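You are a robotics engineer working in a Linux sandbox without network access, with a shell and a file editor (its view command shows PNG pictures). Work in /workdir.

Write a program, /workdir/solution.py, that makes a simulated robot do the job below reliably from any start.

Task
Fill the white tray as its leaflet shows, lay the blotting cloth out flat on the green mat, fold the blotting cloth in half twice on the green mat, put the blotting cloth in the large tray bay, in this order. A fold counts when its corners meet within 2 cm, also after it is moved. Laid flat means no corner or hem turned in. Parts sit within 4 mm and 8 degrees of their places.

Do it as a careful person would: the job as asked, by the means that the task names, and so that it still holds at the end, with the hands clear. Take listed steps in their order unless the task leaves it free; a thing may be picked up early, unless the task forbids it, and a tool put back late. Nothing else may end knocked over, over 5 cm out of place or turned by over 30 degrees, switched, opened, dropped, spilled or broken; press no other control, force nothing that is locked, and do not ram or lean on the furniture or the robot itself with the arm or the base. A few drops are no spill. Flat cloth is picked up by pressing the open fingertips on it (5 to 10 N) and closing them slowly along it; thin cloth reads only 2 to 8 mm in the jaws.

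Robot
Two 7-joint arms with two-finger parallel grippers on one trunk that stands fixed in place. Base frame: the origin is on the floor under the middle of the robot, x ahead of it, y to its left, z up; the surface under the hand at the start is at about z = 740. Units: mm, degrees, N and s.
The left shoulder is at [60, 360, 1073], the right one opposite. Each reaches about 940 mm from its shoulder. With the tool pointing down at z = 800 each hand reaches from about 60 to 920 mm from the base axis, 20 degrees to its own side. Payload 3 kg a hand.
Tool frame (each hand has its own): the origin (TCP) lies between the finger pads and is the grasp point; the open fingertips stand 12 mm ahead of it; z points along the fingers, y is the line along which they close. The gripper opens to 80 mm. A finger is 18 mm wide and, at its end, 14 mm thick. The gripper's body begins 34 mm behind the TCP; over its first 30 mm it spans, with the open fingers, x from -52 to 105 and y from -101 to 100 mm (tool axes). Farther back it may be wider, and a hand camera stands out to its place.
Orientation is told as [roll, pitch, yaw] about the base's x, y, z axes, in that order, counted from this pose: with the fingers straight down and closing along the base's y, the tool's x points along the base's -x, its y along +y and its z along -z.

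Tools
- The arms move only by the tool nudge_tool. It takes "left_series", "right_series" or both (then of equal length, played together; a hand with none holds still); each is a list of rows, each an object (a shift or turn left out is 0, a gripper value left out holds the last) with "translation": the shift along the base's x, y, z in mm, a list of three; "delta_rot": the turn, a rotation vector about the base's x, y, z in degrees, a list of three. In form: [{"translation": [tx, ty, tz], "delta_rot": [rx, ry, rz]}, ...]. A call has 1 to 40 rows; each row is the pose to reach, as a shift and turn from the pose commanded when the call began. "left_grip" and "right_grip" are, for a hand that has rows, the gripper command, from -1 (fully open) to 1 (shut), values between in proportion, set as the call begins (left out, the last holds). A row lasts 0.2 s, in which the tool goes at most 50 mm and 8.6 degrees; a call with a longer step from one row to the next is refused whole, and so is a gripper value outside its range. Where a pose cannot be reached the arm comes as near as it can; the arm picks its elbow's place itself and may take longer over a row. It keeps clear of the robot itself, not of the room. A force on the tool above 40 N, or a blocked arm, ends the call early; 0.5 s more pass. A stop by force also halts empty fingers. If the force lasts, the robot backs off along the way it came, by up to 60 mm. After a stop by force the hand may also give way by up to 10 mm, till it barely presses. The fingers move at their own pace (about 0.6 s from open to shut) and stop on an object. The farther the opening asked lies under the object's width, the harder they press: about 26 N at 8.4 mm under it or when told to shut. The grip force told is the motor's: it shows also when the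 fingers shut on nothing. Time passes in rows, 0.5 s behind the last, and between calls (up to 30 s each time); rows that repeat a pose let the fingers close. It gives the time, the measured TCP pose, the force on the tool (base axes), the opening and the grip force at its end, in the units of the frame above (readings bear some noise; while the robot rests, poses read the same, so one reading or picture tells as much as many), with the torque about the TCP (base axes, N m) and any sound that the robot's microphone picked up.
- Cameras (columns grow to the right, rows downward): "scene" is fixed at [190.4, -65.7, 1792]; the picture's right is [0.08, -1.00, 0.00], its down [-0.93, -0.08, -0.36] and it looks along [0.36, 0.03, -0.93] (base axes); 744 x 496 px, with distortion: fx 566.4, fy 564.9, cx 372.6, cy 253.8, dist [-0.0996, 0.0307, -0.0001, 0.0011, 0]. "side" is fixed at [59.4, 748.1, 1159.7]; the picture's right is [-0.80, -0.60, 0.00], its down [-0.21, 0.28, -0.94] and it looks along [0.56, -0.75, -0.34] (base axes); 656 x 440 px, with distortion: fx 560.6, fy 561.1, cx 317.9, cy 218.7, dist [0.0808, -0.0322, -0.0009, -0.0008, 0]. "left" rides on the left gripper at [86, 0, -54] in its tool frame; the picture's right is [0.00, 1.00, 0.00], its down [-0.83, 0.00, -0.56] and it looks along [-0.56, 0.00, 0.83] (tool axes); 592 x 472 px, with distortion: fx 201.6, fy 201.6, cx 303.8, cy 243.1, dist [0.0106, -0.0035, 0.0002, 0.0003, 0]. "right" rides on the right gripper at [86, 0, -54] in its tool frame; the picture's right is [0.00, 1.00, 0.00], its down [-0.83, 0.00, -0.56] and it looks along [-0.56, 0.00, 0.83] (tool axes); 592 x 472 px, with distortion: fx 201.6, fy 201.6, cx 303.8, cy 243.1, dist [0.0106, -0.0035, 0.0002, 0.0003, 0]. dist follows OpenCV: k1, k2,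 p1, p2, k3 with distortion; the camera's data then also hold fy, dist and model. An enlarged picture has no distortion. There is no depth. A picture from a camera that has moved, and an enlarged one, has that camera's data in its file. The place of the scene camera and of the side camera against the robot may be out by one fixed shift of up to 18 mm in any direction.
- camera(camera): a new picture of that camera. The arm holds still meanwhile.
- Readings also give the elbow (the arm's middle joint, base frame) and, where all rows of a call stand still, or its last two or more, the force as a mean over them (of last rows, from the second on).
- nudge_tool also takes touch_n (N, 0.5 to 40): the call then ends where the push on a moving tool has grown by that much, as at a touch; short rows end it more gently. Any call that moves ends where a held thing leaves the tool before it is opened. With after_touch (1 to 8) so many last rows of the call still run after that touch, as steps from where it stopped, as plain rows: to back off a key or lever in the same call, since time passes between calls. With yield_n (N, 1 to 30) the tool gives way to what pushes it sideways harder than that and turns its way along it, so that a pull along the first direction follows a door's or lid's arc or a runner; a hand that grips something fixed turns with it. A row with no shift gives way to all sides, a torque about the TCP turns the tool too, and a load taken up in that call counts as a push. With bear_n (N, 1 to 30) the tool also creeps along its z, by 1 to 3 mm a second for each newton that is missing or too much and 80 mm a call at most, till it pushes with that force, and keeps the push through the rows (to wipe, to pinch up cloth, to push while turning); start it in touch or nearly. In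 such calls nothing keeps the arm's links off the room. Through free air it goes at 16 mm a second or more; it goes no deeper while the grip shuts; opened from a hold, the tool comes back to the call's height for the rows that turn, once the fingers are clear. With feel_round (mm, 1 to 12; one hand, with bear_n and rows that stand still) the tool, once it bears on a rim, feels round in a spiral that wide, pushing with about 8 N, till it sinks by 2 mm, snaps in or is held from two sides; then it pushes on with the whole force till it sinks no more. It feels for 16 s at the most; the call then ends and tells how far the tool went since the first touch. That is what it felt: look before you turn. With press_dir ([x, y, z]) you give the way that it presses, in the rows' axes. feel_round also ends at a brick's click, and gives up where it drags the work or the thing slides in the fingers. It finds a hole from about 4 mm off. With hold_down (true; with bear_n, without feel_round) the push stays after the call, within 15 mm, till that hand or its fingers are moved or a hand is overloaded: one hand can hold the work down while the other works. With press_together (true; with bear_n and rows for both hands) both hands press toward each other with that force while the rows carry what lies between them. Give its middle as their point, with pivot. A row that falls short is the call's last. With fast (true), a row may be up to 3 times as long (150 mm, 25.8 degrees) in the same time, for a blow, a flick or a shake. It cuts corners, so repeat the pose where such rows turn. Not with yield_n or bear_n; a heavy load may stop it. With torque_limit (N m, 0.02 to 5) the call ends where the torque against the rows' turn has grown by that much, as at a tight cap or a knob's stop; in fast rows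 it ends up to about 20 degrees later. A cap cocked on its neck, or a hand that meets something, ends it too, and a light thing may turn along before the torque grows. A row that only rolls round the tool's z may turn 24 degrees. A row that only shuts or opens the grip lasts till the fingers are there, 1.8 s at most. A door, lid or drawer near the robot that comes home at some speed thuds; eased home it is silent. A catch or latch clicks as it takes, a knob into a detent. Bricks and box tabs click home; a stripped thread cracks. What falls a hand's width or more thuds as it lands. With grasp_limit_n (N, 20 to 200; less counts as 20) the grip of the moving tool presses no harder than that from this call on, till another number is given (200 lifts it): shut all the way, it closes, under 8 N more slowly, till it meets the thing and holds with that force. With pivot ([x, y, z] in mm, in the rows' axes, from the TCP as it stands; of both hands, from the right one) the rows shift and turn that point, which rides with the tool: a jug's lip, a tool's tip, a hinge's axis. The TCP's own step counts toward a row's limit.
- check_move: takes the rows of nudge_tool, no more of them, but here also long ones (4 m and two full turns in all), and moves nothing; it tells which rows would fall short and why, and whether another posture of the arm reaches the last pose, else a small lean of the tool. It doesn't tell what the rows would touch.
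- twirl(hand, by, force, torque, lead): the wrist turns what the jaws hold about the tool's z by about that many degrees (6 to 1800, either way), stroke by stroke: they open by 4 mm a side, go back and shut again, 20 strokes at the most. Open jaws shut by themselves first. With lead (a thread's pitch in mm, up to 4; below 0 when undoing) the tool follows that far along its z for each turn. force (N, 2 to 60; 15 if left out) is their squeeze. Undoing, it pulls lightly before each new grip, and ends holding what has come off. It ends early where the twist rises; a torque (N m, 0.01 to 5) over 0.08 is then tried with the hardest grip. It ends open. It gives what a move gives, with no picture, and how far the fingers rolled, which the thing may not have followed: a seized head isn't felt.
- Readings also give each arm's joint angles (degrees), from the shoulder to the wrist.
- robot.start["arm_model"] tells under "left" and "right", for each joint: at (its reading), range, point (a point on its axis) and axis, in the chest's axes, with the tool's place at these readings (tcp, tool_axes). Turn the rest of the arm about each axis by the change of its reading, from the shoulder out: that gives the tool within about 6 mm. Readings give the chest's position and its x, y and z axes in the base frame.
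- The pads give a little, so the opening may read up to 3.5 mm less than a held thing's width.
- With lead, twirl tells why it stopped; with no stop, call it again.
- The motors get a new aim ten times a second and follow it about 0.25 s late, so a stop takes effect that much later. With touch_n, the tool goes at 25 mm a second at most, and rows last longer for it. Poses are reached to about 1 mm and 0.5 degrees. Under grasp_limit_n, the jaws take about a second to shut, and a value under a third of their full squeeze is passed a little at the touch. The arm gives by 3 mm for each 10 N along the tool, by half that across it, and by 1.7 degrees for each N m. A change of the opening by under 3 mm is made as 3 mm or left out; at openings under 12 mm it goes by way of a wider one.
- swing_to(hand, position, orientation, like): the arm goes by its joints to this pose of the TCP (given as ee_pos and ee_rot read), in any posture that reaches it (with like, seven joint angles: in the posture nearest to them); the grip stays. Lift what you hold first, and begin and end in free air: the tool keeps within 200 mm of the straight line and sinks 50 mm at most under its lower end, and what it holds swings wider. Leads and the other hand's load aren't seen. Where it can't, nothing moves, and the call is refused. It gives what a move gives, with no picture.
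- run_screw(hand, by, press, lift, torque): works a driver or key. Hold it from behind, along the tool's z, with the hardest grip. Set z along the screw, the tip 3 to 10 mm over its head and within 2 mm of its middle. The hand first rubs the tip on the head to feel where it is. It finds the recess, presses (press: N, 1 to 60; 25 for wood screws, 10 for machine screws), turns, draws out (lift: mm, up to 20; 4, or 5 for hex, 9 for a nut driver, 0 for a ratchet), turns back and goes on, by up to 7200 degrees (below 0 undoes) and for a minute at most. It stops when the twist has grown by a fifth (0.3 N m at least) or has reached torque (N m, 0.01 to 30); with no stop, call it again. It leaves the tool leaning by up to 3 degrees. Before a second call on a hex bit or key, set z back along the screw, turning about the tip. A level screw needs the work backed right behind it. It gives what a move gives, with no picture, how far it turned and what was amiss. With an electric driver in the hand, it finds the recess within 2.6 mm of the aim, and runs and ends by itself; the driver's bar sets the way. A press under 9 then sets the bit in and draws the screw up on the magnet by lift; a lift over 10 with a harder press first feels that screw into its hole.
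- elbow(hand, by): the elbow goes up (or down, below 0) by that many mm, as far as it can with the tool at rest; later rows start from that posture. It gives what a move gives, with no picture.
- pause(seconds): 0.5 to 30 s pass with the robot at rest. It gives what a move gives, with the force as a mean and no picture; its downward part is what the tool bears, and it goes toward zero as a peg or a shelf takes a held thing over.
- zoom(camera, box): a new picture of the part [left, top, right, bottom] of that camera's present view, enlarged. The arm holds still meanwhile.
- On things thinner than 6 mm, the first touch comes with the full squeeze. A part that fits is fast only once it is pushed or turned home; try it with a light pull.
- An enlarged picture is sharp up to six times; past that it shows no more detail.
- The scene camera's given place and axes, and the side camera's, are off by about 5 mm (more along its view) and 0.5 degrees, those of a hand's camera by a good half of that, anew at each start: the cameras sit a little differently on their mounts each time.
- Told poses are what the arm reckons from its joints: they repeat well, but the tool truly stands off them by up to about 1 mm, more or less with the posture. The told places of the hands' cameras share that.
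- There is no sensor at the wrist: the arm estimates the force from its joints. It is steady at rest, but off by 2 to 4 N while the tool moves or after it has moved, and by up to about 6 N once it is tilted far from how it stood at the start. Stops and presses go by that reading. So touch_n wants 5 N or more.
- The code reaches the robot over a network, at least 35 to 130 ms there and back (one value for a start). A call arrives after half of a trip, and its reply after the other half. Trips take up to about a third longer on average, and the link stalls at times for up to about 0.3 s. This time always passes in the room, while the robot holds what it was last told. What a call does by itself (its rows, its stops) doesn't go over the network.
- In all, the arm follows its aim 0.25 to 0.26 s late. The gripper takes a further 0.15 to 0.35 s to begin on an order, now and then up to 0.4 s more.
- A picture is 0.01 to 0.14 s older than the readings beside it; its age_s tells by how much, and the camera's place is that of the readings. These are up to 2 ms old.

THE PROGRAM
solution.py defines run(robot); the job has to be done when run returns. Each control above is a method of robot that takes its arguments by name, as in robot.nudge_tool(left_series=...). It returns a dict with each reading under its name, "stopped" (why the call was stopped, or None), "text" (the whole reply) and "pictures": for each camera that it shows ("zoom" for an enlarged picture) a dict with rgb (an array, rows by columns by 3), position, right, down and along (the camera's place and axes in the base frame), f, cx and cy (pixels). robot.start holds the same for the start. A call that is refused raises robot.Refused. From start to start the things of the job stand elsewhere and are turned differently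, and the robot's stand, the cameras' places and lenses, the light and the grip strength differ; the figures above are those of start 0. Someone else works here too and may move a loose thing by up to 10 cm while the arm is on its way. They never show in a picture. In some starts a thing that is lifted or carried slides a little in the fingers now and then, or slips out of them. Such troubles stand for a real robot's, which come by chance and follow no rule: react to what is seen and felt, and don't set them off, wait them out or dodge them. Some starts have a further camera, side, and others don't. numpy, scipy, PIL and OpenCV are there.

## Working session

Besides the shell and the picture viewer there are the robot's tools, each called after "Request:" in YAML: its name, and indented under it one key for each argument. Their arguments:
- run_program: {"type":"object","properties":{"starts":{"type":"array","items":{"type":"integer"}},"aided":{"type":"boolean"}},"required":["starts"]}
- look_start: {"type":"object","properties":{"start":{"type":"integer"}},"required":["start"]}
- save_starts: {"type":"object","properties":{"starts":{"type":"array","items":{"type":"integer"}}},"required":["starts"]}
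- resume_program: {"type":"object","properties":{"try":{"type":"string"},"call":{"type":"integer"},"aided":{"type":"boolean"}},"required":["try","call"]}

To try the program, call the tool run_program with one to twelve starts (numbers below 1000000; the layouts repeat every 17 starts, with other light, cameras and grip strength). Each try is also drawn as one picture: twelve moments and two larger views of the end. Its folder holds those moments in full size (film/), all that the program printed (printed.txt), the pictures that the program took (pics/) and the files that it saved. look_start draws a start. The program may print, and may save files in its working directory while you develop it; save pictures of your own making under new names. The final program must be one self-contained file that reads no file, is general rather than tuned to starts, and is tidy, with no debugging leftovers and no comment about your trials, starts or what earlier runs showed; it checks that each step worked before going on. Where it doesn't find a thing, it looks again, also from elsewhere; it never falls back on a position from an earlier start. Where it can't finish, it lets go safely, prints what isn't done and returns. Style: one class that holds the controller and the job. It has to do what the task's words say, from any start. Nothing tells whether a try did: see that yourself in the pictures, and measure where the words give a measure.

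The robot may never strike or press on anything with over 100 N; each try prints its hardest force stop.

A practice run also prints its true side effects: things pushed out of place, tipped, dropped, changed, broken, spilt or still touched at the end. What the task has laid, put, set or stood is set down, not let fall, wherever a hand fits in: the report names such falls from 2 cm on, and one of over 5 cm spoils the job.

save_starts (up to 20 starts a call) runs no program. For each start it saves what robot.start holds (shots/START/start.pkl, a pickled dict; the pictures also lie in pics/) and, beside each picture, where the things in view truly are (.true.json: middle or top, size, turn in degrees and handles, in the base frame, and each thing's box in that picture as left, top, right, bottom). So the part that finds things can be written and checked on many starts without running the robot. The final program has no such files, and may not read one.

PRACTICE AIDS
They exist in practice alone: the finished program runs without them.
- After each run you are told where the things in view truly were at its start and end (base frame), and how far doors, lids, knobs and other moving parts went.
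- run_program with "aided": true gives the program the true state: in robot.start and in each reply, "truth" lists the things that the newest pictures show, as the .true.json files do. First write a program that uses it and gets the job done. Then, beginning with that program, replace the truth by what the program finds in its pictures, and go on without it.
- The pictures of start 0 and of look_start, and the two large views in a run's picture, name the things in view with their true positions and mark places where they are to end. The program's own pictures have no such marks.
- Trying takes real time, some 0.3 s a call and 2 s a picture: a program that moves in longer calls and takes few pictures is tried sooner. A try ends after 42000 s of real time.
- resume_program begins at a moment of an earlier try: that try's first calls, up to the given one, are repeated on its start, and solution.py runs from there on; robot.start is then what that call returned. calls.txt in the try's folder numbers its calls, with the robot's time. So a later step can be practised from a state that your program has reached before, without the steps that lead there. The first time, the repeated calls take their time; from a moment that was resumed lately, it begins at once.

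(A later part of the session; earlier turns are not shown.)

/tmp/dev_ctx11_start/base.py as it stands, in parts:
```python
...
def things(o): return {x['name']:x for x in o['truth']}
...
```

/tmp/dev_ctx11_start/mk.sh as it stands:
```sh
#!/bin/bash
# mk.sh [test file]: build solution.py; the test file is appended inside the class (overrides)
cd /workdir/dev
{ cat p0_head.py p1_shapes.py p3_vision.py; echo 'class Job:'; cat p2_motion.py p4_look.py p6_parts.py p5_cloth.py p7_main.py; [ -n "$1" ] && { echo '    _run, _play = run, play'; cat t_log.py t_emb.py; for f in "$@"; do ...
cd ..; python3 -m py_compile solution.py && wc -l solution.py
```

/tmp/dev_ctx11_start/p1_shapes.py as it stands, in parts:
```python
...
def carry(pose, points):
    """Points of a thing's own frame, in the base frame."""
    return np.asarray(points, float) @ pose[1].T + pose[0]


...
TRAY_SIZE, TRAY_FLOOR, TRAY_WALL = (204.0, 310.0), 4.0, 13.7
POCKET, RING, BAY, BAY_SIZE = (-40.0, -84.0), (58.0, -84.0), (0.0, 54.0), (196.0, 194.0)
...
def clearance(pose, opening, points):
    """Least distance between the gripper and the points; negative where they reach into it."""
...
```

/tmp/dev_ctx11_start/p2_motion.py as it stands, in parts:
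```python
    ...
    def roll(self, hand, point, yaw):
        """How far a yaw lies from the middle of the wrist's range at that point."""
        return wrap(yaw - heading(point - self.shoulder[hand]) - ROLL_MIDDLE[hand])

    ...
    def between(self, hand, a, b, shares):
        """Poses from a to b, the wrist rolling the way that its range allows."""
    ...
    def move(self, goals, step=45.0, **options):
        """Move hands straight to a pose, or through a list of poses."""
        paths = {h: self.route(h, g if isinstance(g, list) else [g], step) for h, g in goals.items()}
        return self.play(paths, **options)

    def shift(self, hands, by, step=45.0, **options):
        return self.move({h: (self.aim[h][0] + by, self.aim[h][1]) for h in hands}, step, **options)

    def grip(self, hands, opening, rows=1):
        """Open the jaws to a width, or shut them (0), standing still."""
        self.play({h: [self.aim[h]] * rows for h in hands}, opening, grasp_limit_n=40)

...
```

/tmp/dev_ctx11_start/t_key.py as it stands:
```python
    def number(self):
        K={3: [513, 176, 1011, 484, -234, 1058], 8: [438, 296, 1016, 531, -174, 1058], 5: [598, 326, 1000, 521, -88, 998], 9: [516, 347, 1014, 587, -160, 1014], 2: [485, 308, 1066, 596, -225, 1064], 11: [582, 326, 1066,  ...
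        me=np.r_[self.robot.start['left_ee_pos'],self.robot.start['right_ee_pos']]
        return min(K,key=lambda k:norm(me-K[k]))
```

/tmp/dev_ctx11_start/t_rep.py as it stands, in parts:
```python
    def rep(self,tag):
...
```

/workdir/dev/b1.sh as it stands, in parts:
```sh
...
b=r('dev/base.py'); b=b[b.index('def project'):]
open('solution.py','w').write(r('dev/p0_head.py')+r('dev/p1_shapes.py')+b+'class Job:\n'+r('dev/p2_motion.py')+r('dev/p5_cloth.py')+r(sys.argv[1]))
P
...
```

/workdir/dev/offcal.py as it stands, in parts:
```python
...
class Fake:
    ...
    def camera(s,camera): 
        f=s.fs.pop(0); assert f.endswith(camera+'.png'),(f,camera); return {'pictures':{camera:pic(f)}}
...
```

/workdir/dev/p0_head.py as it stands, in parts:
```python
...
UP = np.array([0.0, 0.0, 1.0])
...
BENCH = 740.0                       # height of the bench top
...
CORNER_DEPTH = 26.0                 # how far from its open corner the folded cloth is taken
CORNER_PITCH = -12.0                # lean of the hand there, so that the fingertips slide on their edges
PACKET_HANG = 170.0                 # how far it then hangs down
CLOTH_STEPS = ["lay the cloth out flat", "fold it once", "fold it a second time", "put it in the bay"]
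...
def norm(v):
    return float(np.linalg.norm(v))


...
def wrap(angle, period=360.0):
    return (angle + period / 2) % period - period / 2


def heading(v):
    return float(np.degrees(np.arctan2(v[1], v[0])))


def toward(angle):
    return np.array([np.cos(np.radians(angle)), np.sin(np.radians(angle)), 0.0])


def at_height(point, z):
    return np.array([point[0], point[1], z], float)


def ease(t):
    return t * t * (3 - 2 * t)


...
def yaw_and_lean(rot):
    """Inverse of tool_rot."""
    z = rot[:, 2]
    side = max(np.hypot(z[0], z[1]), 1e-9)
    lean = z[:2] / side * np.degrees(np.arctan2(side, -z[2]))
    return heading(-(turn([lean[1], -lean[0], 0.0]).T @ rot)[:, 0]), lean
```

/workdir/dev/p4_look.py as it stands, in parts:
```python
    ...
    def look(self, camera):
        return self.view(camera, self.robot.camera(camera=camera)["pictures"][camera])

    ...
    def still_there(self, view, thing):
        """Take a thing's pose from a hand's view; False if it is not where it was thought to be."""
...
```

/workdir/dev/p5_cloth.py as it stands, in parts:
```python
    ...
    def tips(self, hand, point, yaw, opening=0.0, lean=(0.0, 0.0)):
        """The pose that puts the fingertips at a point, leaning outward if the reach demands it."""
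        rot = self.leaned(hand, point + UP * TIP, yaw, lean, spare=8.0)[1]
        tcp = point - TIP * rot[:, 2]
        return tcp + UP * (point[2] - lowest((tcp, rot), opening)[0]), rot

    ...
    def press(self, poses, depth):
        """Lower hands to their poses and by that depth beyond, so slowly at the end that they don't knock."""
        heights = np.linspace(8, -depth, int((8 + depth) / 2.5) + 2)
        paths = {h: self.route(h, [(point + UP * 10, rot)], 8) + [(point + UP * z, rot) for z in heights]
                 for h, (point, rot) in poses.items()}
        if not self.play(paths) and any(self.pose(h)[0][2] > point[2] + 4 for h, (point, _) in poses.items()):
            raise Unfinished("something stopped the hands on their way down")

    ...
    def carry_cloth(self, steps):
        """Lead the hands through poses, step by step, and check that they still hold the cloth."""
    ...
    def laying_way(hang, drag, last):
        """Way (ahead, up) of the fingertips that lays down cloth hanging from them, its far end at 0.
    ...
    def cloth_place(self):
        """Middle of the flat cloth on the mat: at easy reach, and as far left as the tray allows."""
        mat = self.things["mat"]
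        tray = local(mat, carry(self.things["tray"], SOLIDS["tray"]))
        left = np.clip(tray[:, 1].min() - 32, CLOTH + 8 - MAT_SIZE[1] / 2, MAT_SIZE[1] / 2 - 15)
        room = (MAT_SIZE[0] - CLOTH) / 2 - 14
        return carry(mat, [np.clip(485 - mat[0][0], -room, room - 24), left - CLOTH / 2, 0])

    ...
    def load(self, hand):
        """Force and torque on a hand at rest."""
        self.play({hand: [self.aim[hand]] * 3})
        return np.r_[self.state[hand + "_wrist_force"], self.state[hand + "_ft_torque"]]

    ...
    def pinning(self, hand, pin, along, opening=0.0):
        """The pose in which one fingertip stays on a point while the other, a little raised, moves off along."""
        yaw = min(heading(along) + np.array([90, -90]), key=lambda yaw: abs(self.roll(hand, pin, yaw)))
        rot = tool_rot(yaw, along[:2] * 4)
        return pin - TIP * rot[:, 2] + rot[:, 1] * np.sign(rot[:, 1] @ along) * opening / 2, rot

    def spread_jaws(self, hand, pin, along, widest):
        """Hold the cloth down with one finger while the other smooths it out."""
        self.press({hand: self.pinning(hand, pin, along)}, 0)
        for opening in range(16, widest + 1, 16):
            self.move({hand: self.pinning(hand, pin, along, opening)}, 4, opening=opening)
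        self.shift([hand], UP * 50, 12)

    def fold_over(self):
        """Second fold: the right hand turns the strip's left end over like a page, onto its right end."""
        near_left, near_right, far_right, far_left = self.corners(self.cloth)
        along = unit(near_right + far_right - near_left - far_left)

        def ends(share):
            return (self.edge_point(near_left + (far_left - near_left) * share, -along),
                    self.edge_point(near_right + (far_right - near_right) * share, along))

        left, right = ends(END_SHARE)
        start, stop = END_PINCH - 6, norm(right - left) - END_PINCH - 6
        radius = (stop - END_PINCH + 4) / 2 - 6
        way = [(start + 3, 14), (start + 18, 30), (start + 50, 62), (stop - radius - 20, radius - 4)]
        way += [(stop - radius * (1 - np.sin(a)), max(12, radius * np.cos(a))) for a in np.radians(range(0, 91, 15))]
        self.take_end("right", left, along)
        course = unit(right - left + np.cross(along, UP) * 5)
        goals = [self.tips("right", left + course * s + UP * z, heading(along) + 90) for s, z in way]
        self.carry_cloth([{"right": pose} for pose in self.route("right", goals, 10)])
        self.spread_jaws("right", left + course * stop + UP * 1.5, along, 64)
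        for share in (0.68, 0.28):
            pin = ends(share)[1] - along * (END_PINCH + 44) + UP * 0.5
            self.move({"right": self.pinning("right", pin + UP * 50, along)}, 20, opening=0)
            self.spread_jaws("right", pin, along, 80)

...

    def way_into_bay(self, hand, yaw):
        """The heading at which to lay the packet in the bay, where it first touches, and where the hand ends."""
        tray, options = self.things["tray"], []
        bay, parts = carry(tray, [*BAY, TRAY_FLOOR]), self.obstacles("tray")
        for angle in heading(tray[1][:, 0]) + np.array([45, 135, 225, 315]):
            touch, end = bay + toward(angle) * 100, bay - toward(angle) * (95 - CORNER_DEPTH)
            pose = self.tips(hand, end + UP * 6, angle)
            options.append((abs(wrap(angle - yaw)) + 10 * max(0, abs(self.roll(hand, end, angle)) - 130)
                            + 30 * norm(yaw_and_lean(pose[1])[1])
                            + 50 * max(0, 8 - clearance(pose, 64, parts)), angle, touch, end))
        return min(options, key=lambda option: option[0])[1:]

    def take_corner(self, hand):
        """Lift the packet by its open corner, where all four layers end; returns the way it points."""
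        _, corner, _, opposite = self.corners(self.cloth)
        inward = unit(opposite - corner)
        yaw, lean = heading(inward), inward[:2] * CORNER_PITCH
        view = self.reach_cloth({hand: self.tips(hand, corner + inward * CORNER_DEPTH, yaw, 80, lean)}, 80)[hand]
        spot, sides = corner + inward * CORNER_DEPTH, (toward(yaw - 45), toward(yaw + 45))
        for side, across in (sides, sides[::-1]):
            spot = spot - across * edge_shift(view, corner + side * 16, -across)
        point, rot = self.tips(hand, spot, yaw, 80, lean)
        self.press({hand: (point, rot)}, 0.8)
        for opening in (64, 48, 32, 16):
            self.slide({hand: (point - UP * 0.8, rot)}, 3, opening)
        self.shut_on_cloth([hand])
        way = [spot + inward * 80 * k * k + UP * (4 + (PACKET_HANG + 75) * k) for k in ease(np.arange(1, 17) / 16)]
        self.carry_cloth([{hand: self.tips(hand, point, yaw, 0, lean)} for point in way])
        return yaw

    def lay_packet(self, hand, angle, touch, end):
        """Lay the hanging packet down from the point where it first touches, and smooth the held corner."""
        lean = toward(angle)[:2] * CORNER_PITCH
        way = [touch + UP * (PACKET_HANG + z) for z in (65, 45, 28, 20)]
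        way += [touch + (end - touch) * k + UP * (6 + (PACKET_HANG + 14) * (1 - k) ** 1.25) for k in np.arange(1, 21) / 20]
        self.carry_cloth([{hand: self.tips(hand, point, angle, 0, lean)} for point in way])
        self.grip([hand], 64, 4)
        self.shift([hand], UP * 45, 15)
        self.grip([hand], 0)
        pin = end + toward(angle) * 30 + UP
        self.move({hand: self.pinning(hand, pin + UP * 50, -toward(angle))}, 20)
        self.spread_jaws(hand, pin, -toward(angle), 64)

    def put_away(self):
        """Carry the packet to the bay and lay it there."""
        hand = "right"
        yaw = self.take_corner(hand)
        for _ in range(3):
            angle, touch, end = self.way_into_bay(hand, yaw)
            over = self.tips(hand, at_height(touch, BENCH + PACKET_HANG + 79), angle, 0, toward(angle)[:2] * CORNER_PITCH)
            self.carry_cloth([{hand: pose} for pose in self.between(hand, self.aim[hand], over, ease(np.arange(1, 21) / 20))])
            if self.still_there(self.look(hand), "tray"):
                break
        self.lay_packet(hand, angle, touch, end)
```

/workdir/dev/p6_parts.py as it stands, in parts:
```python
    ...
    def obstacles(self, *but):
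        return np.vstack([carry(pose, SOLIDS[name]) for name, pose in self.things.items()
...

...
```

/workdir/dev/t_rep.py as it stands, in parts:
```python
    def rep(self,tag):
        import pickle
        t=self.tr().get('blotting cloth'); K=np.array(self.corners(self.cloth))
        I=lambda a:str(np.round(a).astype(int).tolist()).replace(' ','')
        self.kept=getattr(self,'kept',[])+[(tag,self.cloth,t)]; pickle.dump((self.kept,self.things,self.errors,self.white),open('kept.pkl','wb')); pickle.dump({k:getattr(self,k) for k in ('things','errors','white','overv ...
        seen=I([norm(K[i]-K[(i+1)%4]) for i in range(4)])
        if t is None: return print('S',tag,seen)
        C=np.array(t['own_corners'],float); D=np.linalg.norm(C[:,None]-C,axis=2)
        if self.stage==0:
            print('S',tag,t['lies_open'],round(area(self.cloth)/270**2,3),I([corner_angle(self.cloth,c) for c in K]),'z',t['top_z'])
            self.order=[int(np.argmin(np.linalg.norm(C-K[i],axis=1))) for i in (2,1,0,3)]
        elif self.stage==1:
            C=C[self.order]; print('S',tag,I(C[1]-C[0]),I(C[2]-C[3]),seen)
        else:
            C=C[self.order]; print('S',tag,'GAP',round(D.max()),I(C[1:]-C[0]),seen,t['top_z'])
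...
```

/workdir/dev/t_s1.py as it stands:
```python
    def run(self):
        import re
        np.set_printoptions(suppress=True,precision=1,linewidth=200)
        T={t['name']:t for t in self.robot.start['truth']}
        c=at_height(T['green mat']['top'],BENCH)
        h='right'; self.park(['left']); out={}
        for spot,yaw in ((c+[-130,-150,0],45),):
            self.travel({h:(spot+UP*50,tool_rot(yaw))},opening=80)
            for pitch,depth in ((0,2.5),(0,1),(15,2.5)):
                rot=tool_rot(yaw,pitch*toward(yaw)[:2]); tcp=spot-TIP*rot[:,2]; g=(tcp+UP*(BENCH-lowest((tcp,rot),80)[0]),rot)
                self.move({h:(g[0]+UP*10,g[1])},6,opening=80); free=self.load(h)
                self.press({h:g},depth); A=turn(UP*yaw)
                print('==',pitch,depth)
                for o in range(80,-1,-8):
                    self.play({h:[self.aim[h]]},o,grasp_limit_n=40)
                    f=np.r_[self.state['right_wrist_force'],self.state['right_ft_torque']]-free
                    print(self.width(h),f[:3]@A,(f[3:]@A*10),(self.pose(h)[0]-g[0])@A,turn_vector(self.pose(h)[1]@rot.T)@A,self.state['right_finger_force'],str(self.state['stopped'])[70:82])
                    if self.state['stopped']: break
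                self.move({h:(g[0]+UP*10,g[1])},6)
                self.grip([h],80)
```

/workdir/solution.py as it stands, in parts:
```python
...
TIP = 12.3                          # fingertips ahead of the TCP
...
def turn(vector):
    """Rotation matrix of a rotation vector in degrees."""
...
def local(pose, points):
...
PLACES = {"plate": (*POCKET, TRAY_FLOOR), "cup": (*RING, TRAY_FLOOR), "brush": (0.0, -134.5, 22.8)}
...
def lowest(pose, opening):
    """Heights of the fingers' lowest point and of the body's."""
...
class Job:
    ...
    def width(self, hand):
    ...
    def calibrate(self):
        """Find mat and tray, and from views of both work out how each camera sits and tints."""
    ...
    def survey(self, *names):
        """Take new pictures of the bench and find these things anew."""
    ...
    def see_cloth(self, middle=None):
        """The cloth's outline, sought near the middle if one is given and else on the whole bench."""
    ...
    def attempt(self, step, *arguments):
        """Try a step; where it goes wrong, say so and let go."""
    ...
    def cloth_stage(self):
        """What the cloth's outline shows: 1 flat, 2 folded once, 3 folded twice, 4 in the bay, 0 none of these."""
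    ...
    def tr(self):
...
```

```bash
cd /workdir && for d in runs/073_start*; do echo "$d: $(grep 'GAP' $d/printed.txt | cut -c1-90 | tr '\n' '|')"; done; echo; for d in runs/072_start*; do echo "$d: $(grep 'GAP' $d/printed.txt | sed -n 3,4p | cut -c1-110 | tr '\n' '|')"; done; echo;  for d in runs/074_start{0,1,2,3,5}; do echo "$d: $(grep 'GAP' $d/printed.txt | cut -c1-150 | tr '\n' '|')"; done; grep -n "BAY\|TRAY_\|PLACES" dev/p1_shapes.py | head -20
```

```text
runs/073_start17: 
runs/073_start18: S 3 GAP 6 [[1,2,1],[-4,3,2],[-2,5,3]] [134,133,137,140] 755.0|S 4 GAP 11 [[0,-6,3],[-5,3,4],[-2,4,7]] [141,127,138,141] 762.0|
runs/073_start19: S 3 GAP 9 [[-1,7,0],[0,5,1],[2,8,3]] [139,132,138,138] 757.0|S 4 GAP 29 [[-23,-16,3],[-23,-11,3],[-28,-2,6]] [140,101,129,139] 771.0|
runs/073_start20: S 3 GAP 6 [[-1,3,0],[-4,4,1],[2,3,2]] [134,133,137,141] 757.0|S 4 GAP 9 [[-2,-5,5],[-5,3,5],[0,4,7]] [139,137,133,139] 763.0|
runs/073_start21: S 3 GAP 6 [[-1,5,0],[-2,6,1],[1,5,2]] [138,130,137,139] 756.0|S 4 GAP 10 [[-3,-2,0],[1,1,2],[1,4,7]] [138,133,138,139] 760.0|
runs/073_start22: 
runs/073_start24: S 3 GAP 13 [[1,1,1],[-3,2,1],[10,3,3]] [137,135,137,140] 759.0|S 4 GAP 11 [[2,-10,0],[2,-4,1],[9,-4,5]] [142,133,136,139] 765.0|
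runs/073_start25: S 3 GAP 7 [[1,3,1],[-4,5,2],[-1,5,3]] [138,132,138,140] 755.0|S 4 GAP 9 [[0,-4,4],[-1,5,4],[4,4,6]] [139,132,138,140] 761.0|
runs/073_start26: S 3 GAP 11 [[-3,6,0],[-9,6,1],[-6,6,2]] [134,137,137,142] 757.0|S 4 GAP 29 [[0,-29,0],[-4,-23,5],[-4,-19,9]] [139,132,138,142] 760.0|
runs/073_start27: 
runs/073_start28: S 3 GAP 9 [[0,3,0],[-5,7,1],[-2,7,2]] [132,134,139,141] 756.0|S 4 GAP 11 [[0,-4,2],[0,4,2],[5,5,5]] [139,132,137,141] 761.0|
runs/073_start29: S 3 GAP 7 [[-1,2,0],[-6,4,0],[-3,3,2]] [132,133,137,139] 759.0|S 4 GAP 25 [[-20,-2,1],[-24,6,0],[-23,9,5]] [134,127,136,139] 761.0|

runs/072_start0: b [17,-1],[25,9],[20,8],[24,18] S again GAP 9 [[0,-6,3],[-4,0,1],[-4,2,6]] [140,125,139,143] 757.0|STOP ['take_corner', 'put_away'] t at 40 N (t STOP ['take_corner', 'put_away'] t at 40 N (t c [17,-1],[28,9],[|
runs/072_start1: c [16,1],[26,18],[20,11],[21,26] S again GAP 16 [[3,-9,5],[-2,5,0],[2,6,9]] [144,123,137,140] 758.0|d [14,-4],[29,2],[18,-3],[21,9] S 4 GAP 19 [[7,-15,7],[0,1,0],[3,3,9]] [146,124,136,140] 761.0|
runs/072_start10: c [11,0],[24,9],[16,5],[15,11] S again GAP 17 [[1,-11,5],[-1,1,1],[0,6,5]] [146,130,138,140] 757.0|e [14,0],[25,12],[16,8],[15,9] S 4 GAP 19 [[0,-7,6],[-3,9,1],[-3,12,5]] [143,132,134,139] 761.0|
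runs/072_start12: e [18,2],[26,3],[18,8],[20,17] S again GAP 14 [[-3,-6,1],[1,4,2],[4,5,6]] [140,136,138,138] 755.0|b [14,-1],[27,1],[16,6],[18,13] S 4 GAP 14 [[-1,-14,1],[2,-4,2],[4,-3,6]] [121,135,138,138] 770.0|
runs/072_start13: a [15,-5],[29,4],[22,6],[22,18] S again GAP 14 [[-1,-10,4],[-4,3,0],[-3,4,7]] [144,135,127,139] 757.0|STOP ['take_corner', 'put_away'] t at 40 N (t d [14,-6],[29,-2],[20,1],[25,13] S 4 GAP 14 [[2,-10,4],[-5,1,0],|
runs/072_start14: b [5,0],[16,2],[15,8],[21,22] S again GAP 28 [[-24,-13,0],[-19,-15,0],[-19,-15,15]] [137,132,136,141] 756.0|e [13,0],[29,6],[20,12],[26,29] S 4 GAP 22 [[-21,-4,0],[-15,-5,0],[-15,-6,15]] [132,141,131,142] 760.0|
runs/072_start15: c [21,-1],[31,2],[24,8],[28,23] S again GAP 12 [[-4,-6,1],[0,-2,2],[3,-1,10]] [139,133,138,140] 758.0|a [13,-2],[26,-3],[20,7],[25,19] S 4 GAP 12 [[-3,-7,0],[0,-1,2],[3,-1,8]] [141,132,138,140] 763.0|
runs/072_start2: 
runs/072_start3: a [7,0],[24,3],[15,2],[17,19] S again GAP 14 [[-6,-13,2],[-4,-2,1],[0,-1,7]] [150,118,136,140] 766.0|b [6,1],[25,12],[14,9],[16,19] S 4 GAP 17 [[-2,-17,3],[-2,-5,1],[3,-4,7]] [152,118,138,137] 769.0|
runs/072_start5: a [0,-12],[18,19],[20,15],[23,22] S again GAP 43 [[-39,-17,7],[-38,-15,8],[-38,-13,13]] [131,114,141,139] 768.|c [-15,-8],[18,17],[16,7],[25,21] S 4 GAP 49 [[-42,-24,4],[-41,-23,4],[-42,-21,11]] [130,119,135,139] 771.0|
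runs/072_start7: d [12,-4],[31,2],[22,1],[18,8] S again GAP 14 [[0,-13,6],[-1,-1,5],[8,-4,7]] [147,131,137,139] 760.0|e [19,1],[29,12],[20,17],[21,20] S 4 GAP 18 [[5,-15,8],[0,1,2],[8,-1,9]] [148,127,136,137] 763.0|
runs/072_start9: e [19,19],[31,18],[23,25],[21,33] S again GAP 13 [[-5,-4,3],[-1,5,4],[1,6,8]] [136,138,136,140] 756.0|d [22,4],[31,1],[27,10],[28,21] S 4 GAP 37 [[-33,-16,3],[-32,-4,5],[-33,0,10]] [140,131,133,138] 764.0|

runs/074_start0: S 3 GAP 8 [[1,5,1],[-3,6,2],[-2,7,3]] [137,133,137,141] 755.0|a [35,6,-141],[70,3,-123],[80,2,-108],[92,-8,-94] 3.0 S again GAP 24 [[-1,-4,1],[-3,7,2],[-9,19,3]] [142,134,135,130] 762.0|
runs/074_start1: S 3 GAP 6 [[1,4,1],[-3,5,1],[-1,5,3]] [136,132,136,139] 756.0|b [75,-20,-118],[76,-25,-108],[80,-34,-100],[83,-37,-83] 3.0 S again GAP 25 [[-1,6,0],[-9,14,0],[-11,22,2]] [141,135,128,137] 756.0|b [35,23,-136],[60,-5,-115],[70,-15,-108],[80,-20,-90] 3.8 S again GAP 50 [[-19,22,-1],[-27,35,-1],[-28,41,0]] [153,122,131,134] 760.0|a [67,-5,-113],[73,-22,-88],[76,-30,-79],[80,-36,-64] 4.8 S 4 GAP 35 [[-3,17,-1],[-7,24,-1],[-7,34,2]] [135,132,135,127] 764.0|
runs/074_start2: S 3 GAP 10 [[-1,5,0],[-6,6,2],[-3,6,7]] [134,135,138,143] 756.0|
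runs/074_start3: 
runs/074_start5: S 3 GAP 9 [[-1,6,0],[-1,6,1],[1,6,7]] [137,133,137,140] 755.0|e [18,4,-154],[70,-15,-132],[71,-10,-126],[78,-20,-110] 3.0 S again GAP 20 [[-18,9,0],[-6,4,2],[-8,13,5]] [128,147,130,132] 761.0|
50:TRAY_SIZE, TRAY_FLOOR, TRAY_WALL = (204.0, 310.0), 4.0, 13.7
51:POCKET, RING, BAY, BAY_SIZE = (-40.0, -84.0), (58.0, -84.0), (0.0, 54.0), (196.0, 194.0)
52:PLACES = {"plate": (*POCKET, TRAY_FLOOR), "cup": (*RING, TRAY_FLOOR), "brush": (0.0, -134.5, 22.8)}
58:        rectangle(204, 310, TRAY_WALL), rectangle(196, 302, TRAY_WALL),
59:        rectangle(196, 4, TRAY_WALL, (0, -45)), rectangle(98, 68, 8.5, POCKET), circle(30, 10.5, RING),
69:FULL_TRAY = np.vstack([SOLIDS["tray"]] + [SOLIDS[part] + place for part, place in PLACES.items()])
77:    return np.linalg.norm((np.abs(local(tray, points)[..., :2]) - np.divide(TRAY_SIZE, 2)).clip(0), axis=-1)
```

```bash
cd /workdir && cp -r dev dev_bak_ctx13 && python3 - <<'E'
import re
p='dev/p5_cloth.py'; s=open(p).read()
old=s[s.index("    def lay_packet(self"):s.index("    def put_away(self")]
new='''    def lay_packet(self, hand, angle, place):
        """Lay the hanging packet down with its middle at a place; then pin the held corner and smooth inward."""
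        inward, lean = toward(angle), toward(angle)[:2] * CORNER_PITCH
        end = place - inward * (PACKET_HALF - CORNER_DEPTH)
        way = [end + inward * (PACKET_HANG + 4 - s) + UP * z for s, z in self.laying_way(PACKET_HANG, 30, 6)]
        self.carry_cloth([{hand: self.tips(hand, point, angle, 0, lean)} for point in [way[0] + UP * 15] + way])
        self.grip([hand], 64, 4)
        self.shift([hand], UP * 45, 15)
        self.grip([hand], 0)
        pin = end - inward * 10 + UP * 1.5
        self.move({hand: self.pinning(hand, pin - inward * 12 + UP * 48, inward)}, 20)
        self.move({hand: [self.pinning(hand, pin - inward * s + UP * z, inward) for s, z in ((12, 22), (3, 10))]}, 5)
        self.spread_jaws(hand, pin, inward, 64)

'''
s=s.replace(old,new)
old=s[s.index("    def way_into_bay(self"):s.index("    def take_corner(self")]
new='''    def way_into_bay(self, hand, yaw):
        """The heading at which to lay the packet in the bay, and the bay's middle."""
        tray, parts = self.things["tray"], self.obstacles("tray")
        bay = carry(tray, [*BAY, TRAY_FLOOR])

        def cost(angle):
            end = bay - toward(angle) * (PACKET_HALF - CORNER_DEPTH)
            pose, pin = self.tips(hand, end + UP * 6, angle), self.pinning(hand, end, toward(angle))
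            return (abs(wrap(angle - yaw)) + 10 * max(0, abs(self.roll(hand, end, angle)) - 130)
                    + 30 * norm(yaw_and_lean(pose[1])[1])
                    + 50 * max(0, 8 - min(clearance(pose, 64, parts), clearance(pin, 64, parts))))

        return min(heading(tray[1][:, 0]) + np.array([45, 135, 225, 315]), key=cost), bay

'''
s=s.replace(old,new)
old=s[s.index("    def put_away(self"):]
new='''    def put_away(self):
        """Carry the packet to the bay and lay it there."""
        hand = "right"
        yaw = self.take_corner(hand)
        for _ in range(3):
            angle, bay = self.way_into_bay(hand, yaw)
            point = at_height(bay + toward(angle) * (PACKET_HALF + 40), BENCH + PACKET_HANG + 79)
            over = self.tips(hand, point, angle, 0, toward(angle)[:2] * CORNER_PITCH)
            way = self.between(hand, self.aim[hand], over, ease(np.arange(1, 21) / 20))
            self.carry_cloth([{hand: pose} for pose in way])
            if self.still_there(self.look(hand), "tray"):
                break
        self.lay_packet(hand, *self.way_into_bay(hand, angle))
'''
s=s.replace(old,new)
s=s.replace("np.cross(along, UP) * 5)","np.cross(along, UP))")
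open(p,'w').write(s)
p='dev/p0_head.py'; s=open(p).read()
s=s.replace("PACKET_HANG = 170.0 ","PACKET_HALF = 95.0                  # half the folded cloth's diagonal\nPACKET_HANG = 170.0 ")
open(p,'w').write(s)
E
sed -n 1,114p dev/p1_shapes.py; python3 - <<'E'
import json,glob
for d in sorted(glob.glob('/workdir/runs/073_start*')):
    import pickle
    try:
        j=pickle.load(open(d+'/job.pkl','rb'))
    except Exception as e: continue
    import numpy as np
    t=j['things']['tray']; print(d[-7:], t[0].round(), round(np.degrees(np.arctan2(t[1][1,0],t[1][0,0]))), (t[0]+t[1]@[0,54,0]).round(), j['things']['leaflet'][0].round())
E
```

```text
def placed(x, y, yaw, z=BENCH):
    """The pose of a thing that stands level."""
    return np.array([x, y, z], float), turn(UP * yaw)


def carry(pose, points):
    """Points of a thing's own frame, in the base frame."""
    return np.asarray(points, float) @ pose[1].T + pose[0]


def local(pose, points):
    return (np.asarray(points, float) - pose[0]) @ pose[1]


def chain(a, b):
    """Pose b, given in the frame of pose a, in the base frame."""
    return carry(a, b[0]), a[1] @ b[1]


def inverse(pose):
    return -pose[0] @ pose[1], pose[1].T


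def line(a, b, step=4.0):
    """Points along a line, each followed by the line's direction."""
    a, b = np.array(a, float), np.array(b, float)
    count = max(2, int(round(norm(b - a) / step)) + 1)
    return np.c_[np.linspace(a, b, count), np.tile(unit(b - a), (count, 1))]


def rectangle(length, width, z, centre=(0.0, 0.0), step=4.0, trim=0.0):
    """A level rectangle, run round anticlockwise."""
    corners = np.array([[-1, -1, 0], [1, -1, 0], [1, 1, 0], [-1, 1, 0]]) * [length / 2, width / 2, 0]
    corners = corners + [*centre, z]
    sides = zip(corners, np.roll(corners, -1, axis=0))
    return np.vstack([line(a + trim * unit(b - a), b - trim * unit(b - a), step) for a, b in sides])


def circle(radius, z, centre=(0.0, 0.0), count=40):
    angle = np.arange(count) * 2 * np.pi / count
    c, s = np.cos(angle), np.sin(angle)
    return np.c_[centre[0] + radius * c, centre[1] + radius * s, 0 * c + z, -s, c, 0 * c]


def hull_points(*outlines):
    return np.vstack(outlines)[:, :3]


# The things in their own frames (origin in the middle of the underside).
TRAY_SIZE, TRAY_FLOOR, TRAY_WALL = (204.0, 310.0), 4.0, 13.7
POCKET, RING, BAY, BAY_SIZE = (-40.0, -84.0), (58.0, -84.0), (0.0, 54.0), (196.0, 194.0)
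PLACES = {"plate": (*POCKET, TRAY_FLOOR), "cup": (*RING, TRAY_FLOOR), "brush": (0.0, -134.5, 22.8)}
MAT_SIZE = (390.0, 400.0)
WORK_MIDDLE, WORK_HALF = (90.0, 250.0, 0.0), (320.0, 480.0)   # the bench's working area, from the mat
LEAFLET_SLOPE = 0.565
SOLIDS = {
    "tray": hull_points(
        rectangle(204, 310, TRAY_WALL), rectangle(196, 302, TRAY_WALL),
        rectangle(196, 4, TRAY_WALL, (0, -45)), rectangle(98, 68, 8.5, POCKET), circle(30, 10.5, RING),
        *(rectangle(8, 25, z, (u, -134.5)) for u in (-60, 35) for z in (15, 25))),
    "plate": hull_points(*(rectangle(85, 55, z) for z in (1, 8, 15)), rectangle(55, 28, 15)),
    "cup": hull_points(*(circle(22.5 + z / 20, z) for z in (1, 10, 20, 30, 40, 50)), circle(12, 50)),
    "rest": hull_points(rectangle(115, 32, 7),
                        *(rectangle(10, 30, z, (u, 0)) for u in (-47, 47) for z in (15, 25))),
    "brush": hull_points(*(line((-85, y, z), (85, y, z)) for y, z in ((-4, 0), (4, 0), (0, 4), (0, -4)))),
    "leaflet": hull_points(*(line((z * LEAFLET_SLOPE, -210, z), (z * LEAFLET_SLOPE, 210, z), 8)
                             for z in range(0, 265, 8))),
}
FULL_TRAY = np.vstack([SOLIDS["tray"]] + [SOLIDS[part] + place for part, place in PLACES.items()])

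# For each part: its width in the jaws, their opening to take it, and their opening to let it go.
JAWS = {"plate": (55, 70, 63), "cup": (49, 72, 62), "brush": (8, 20, 14)}


def beyond_tray(tray, points):
    """How far points lie outside the outline of a tray at that pose."""
    return np.linalg.norm((np.abs(local(tray, points)[..., :2]) - np.divide(TRAY_SIZE, 2)).clip(0), axis=-1)


def gripper_boxes(opening):
    """The gripper as boxes (low corner, high corner) in its tool frame, for y >= 0; fingers first."""
    half = opening / 2
    return np.array([
        [[-9, half, -8], [9, half + 14.5, TIP]],
        [[-10, half, -24], [10, half + 21, -8]],
        [[-11, half, -36], [11, half + 26, -24]],
        [[-15, 0, -43], [15, 98, -35]],
        [[-20, 0, -113], [20, 103, -43]],
        [[-56, 0, -86], [-20, 20, -46]],
        [[20, 0, -90], [110, 14, -50]],
        [[-50, 0, -260], [50, 50, -113]]], float)


def clearance(pose, opening, points):
    """Least distance between the gripper and the points; negative where they reach into it."""
    near = local(pose, points)
    near = near[(np.abs(near[:, :2]) < 150).all(axis=1)]
    if not len(near):
        return 40.0
    near[:, 1] = np.abs(near[:, 1])
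    boxes = gripper_boxes(opening)
    gaps = np.maximum(boxes[:, None, 0] - near, near - boxes[:, None, 1])
    inside = gaps.max(axis=2)
    return min(40.0, float(np.where(inside < 0, inside, np.linalg.norm(gaps.clip(0), axis=2)).min()))


def lowest(pose, opening):
    """Heights of the fingers' lowest point and of the body's."""
    boxes, up = gripper_boxes(opening), pose[1][2].copy()
    up[1] = -abs(up[1])
    heights = pose[0][2] + np.minimum(boxes[:, 0] * up, boxes[:, 1] * up).sum(axis=1)
    return heights[0], heights[2:].min()


start17 [511.  43. 740.] 109 [459.  25. 740.] [823. 191. 740.]
start18 [583. -16. 740.] -172 [590. -70. 740.] [855. 124. 740.]
start19 [583. -30. 740.] 1 [581.  24. 740.] [872. 149. 740.]
start20 [422. -97. 740.] -180 [ 422. -151.  740.] [770.  91. 740.]
start21 [593.  47. 740.] -88 [647.  49. 740.] [883. 174. 740.]
start24 [593. -92. 740.] -176 [ 597. -146.  740.] [916.  65. 740.]
start25 [522.  41. 740.] -91 [576.  40. 740.] [858. 199. 740.]
start26 [576. -34. 740.] 0 [576.  20. 740.] [894. 143. 740.]
start28 [597.  22. 740.] -1 [598.  76. 740.] [902. 193. 740.]
start29 [509.  82. 740.] 172 [502.  28. 740.] [864. 239. 740.]
```

```bash
cd /workdir && sed -i 's/(PACKET_HALF + 40)/(PACKET_HALF + 58)/' dev/p5_cloth.py && cat > dev/t_v8.py <<'E'
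    def sub(self,tag,origin=None,hand='right'):
        r=self.robot.camera(camera=hand); t={t['name']:t for t in r.get('truth',[])}.get('blotting cloth') or self.tr().get('blotting cloth')
        if t is None: return
        C=np.array(t['own_corners'],float)[self.order]
        p,r=self.pose(hand); L=(C-carry((p,r),[0,0,TIP]))@r*[1,1,-1] if origin is None else local(origin,C)
        I=lambda a:str(np.round(a).astype(int).tolist()).replace(' ','')
        with open('sub.txt','a') as f: print(tag,round(np.linalg.norm(C[:,None]-C,axis=2).max()),I(L),round(lowest((p,r),0)[0]-BENCH,1),self.width(hand),self.state['right_wrist_force'],file=f)
        self.C=C
    def lay_packet(self, hand, angle, place):
        inward, lean = toward(angle), toward(angle)[:2] * CORNER_PITCH
        place=place+inward*8
        end = place - inward * (PACKET_HALF - CORNER_DEPTH); O=(end,turn(UP*(angle+180)))
        way = [end + inward * (PACKET_HANG + 4 - s) + UP * z for s, z in self.laying_way(PACKET_HANG, 30, 6)]
        self.sub('up')
        self.carry_cloth([{hand: self.tips(hand, point, angle, 0, lean)} for point in [way[0] + UP * 15] + way])
        self.sub('dn',O)
        self.grip([hand], 64, 4)
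        self.shift([hand], UP * 45, 15)
        self.grip([hand], 0)
        self.sub('rel',O)
        back=self.BACK
        pin = end - inward * 10 + UP * 1.5
        self.move({hand: self.pinning(hand, pin - inward * back + UP * 48, inward)}, 20)
        self.move({hand: [self.pinning(hand, pin - inward * s + UP * z, inward) for s, z in ((back, 22), (back/4, 10))]}, 5)
        self.sub('z10',O)
        self.press({hand: self.pinning(hand, pin, inward)}, 0)
        self.sub('pin',O)
        for opening in range(16, 65, 16):
            self.move({hand: self.pinning(hand, pin, inward, opening)}, 4, opening=opening)
        self.sub('sw',O)
        self.shift([hand], UP * 50, 12)
        self.sub('end',O)
    def run(self):
        import traceback
        i=[0,1,2,3,5,7,9,10,12,13,14,15].index(self.number()); self.BACK=12
        try:
            self.calibrate(); self.survey('tray','leaflet','rest',*PLACES); self.see_cloth()
            for self.stage,step in enumerate((self.spread_cloth,self.fold_across,self.fold_over,self.put_away)):
                self.attempt(step); self.see_cloth(carry(self.things["tray"], [*BAY, 0]) if self.stage == 3 else self.cloth_place()); self.rep(self.cloth_stage())
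                if self.cloth_stage()!=self.stage+1: return
            plain=self.corners
            def corners(o):
                K=plain(o); j=int(np.argmin([norm(k-self.C.mean(0)) for k in K]))
                return [K[(j-1+n)%4] for n in range(4)]
            self.check_cloth=lambda v:None
            for self.BACK in (4,12):
                self.cloth=self.cloth+UP*TRAY_FLOOR; self.corners=corners; self.put_away(); self.corners=plain
                self.see_cloth(carry(self.things["tray"], [*BAY, 0])); self.rep('again')
        except Exception as e:
            print(traceback.format_exc()[-400:] if not isinstance(e,Unfinished) else e)
E
grep -n "def cloth_outline" -A32 dev/p3_vision.py; grep -n "def edge_shift" -A16 dev/p3_vision.py; bash dev/mk.sh dev/t_rep.py dev/t_key.py dev/t_v8.py; python3 -m pyflakes solution.py 2>/dev/null | head
```

```text
243:def cloth_outline(views, middle, half, height=1.0):
244-    """The outline of the largest cloth-coloured patch near the middle, anticlockwise; None if there is none."""
245-    top, grid = top_view(views, "teal", at_height(middle, BENCH + height), half, 0.7)
246-    mask = (cv2.GaussianBlur(np.nan_to_num(top), (0, 0), 1.2) > 0.5).astype(np.uint8)
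247-    mask = cv2.morphologyEx(mask, cv2.MORPH_CLOSE, np.ones((5, 5), np.uint8))
248-    contours = cv2.findContours(mask, cv2.RETR_EXTERNAL, cv2.CHAIN_APPROX_NONE)[0]
249-    cells = max(contours, key=cv2.contourArea, default=None)
250-    if cells is None or cv2.contourArea(cells) < 12000:
251-        return None
252-    outline = grid[cells[:, 0, 1], cells[:, 0, 0]] - UP * height
253-    return outline if area(outline) > 0 else outline[::-1]
254-
255-
256-def edge_shift(view, point, outward):
257-    """How much farther out than at that point a view shows the cloth's edge; 0 if it shows none."""
258-    steps = np.arange(-10, 10.5, 0.5)
259-    spots = point + UP + steps[:, None, None] * outward + np.arange(-6, 7, 2)[:, None] * np.cross(UP, outward)
260-    profile = sample(shade(view, "teal"), project(view, spots)).mean(axis=1)
261-    fall = np.nan_to_num(profile[:-6] - profile[6:])
262-    return float(np.average(steps[3:-3], weights=(fall - 0.6 * fall.max()).clip(0))) if fall.max() > 0.2 else 0.0
263-
264-
265-def corner_angle(outline, corner):
266-    """The angle that an outline makes at a corner, over 25 mm of both edges."""
267-    outline = np.roll(outline, -np.linalg.norm(outline - corner, axis=1).argmin(), axis=0)
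268-    return abs(wrap(heading(outline[36] - outline[0]) - heading(outline[-36] - outline[0])))
269-
270-
271-def area(outline):
272-    return np.cross(outline, np.roll(outline, -1, axis=0))[:, 2].sum() / 2
273-
274-
256:def edge_shift(view, point, outward):
257-    """How much farther out than at that point a view shows the cloth's edge; 0 if it shows none."""
258-    steps = np.arange(-10, 10.5, 0.5)
259-    spots = point + UP + steps[:, None, None] * outward + np.arange(-6, 7, 2)[:, None] * np.cross(UP, outward)
260-    profile = sample(shade(view, "teal"), project(view, spots)).mean(axis=1)
261-    fall = np.nan_to_num(profile[:-6] - profile[6:])
262-    return float(np.average(steps[3:-3], weights=(fall - 0.6 * fall.max()).clip(0))) if fall.max() > 0.2 else 0.0
263-
264-
265-def corner_angle(outline, corner):
266-    """The angle that an outline makes at a corner, over 25 mm of both edges."""
267-    outline = np.roll(outline, -np.linalg.norm(outline - corner, axis=1).argmin(), axis=0)
268-    return abs(wrap(heading(outline[36] - outline[0]) - heading(outline[-36] - outline[0])))
269-
270-
271-def area(outline):
272-    return np.cross(outline, np.roll(outline, -1, axis=0))[:, 2].sum() / 2
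1657 solution.py
```

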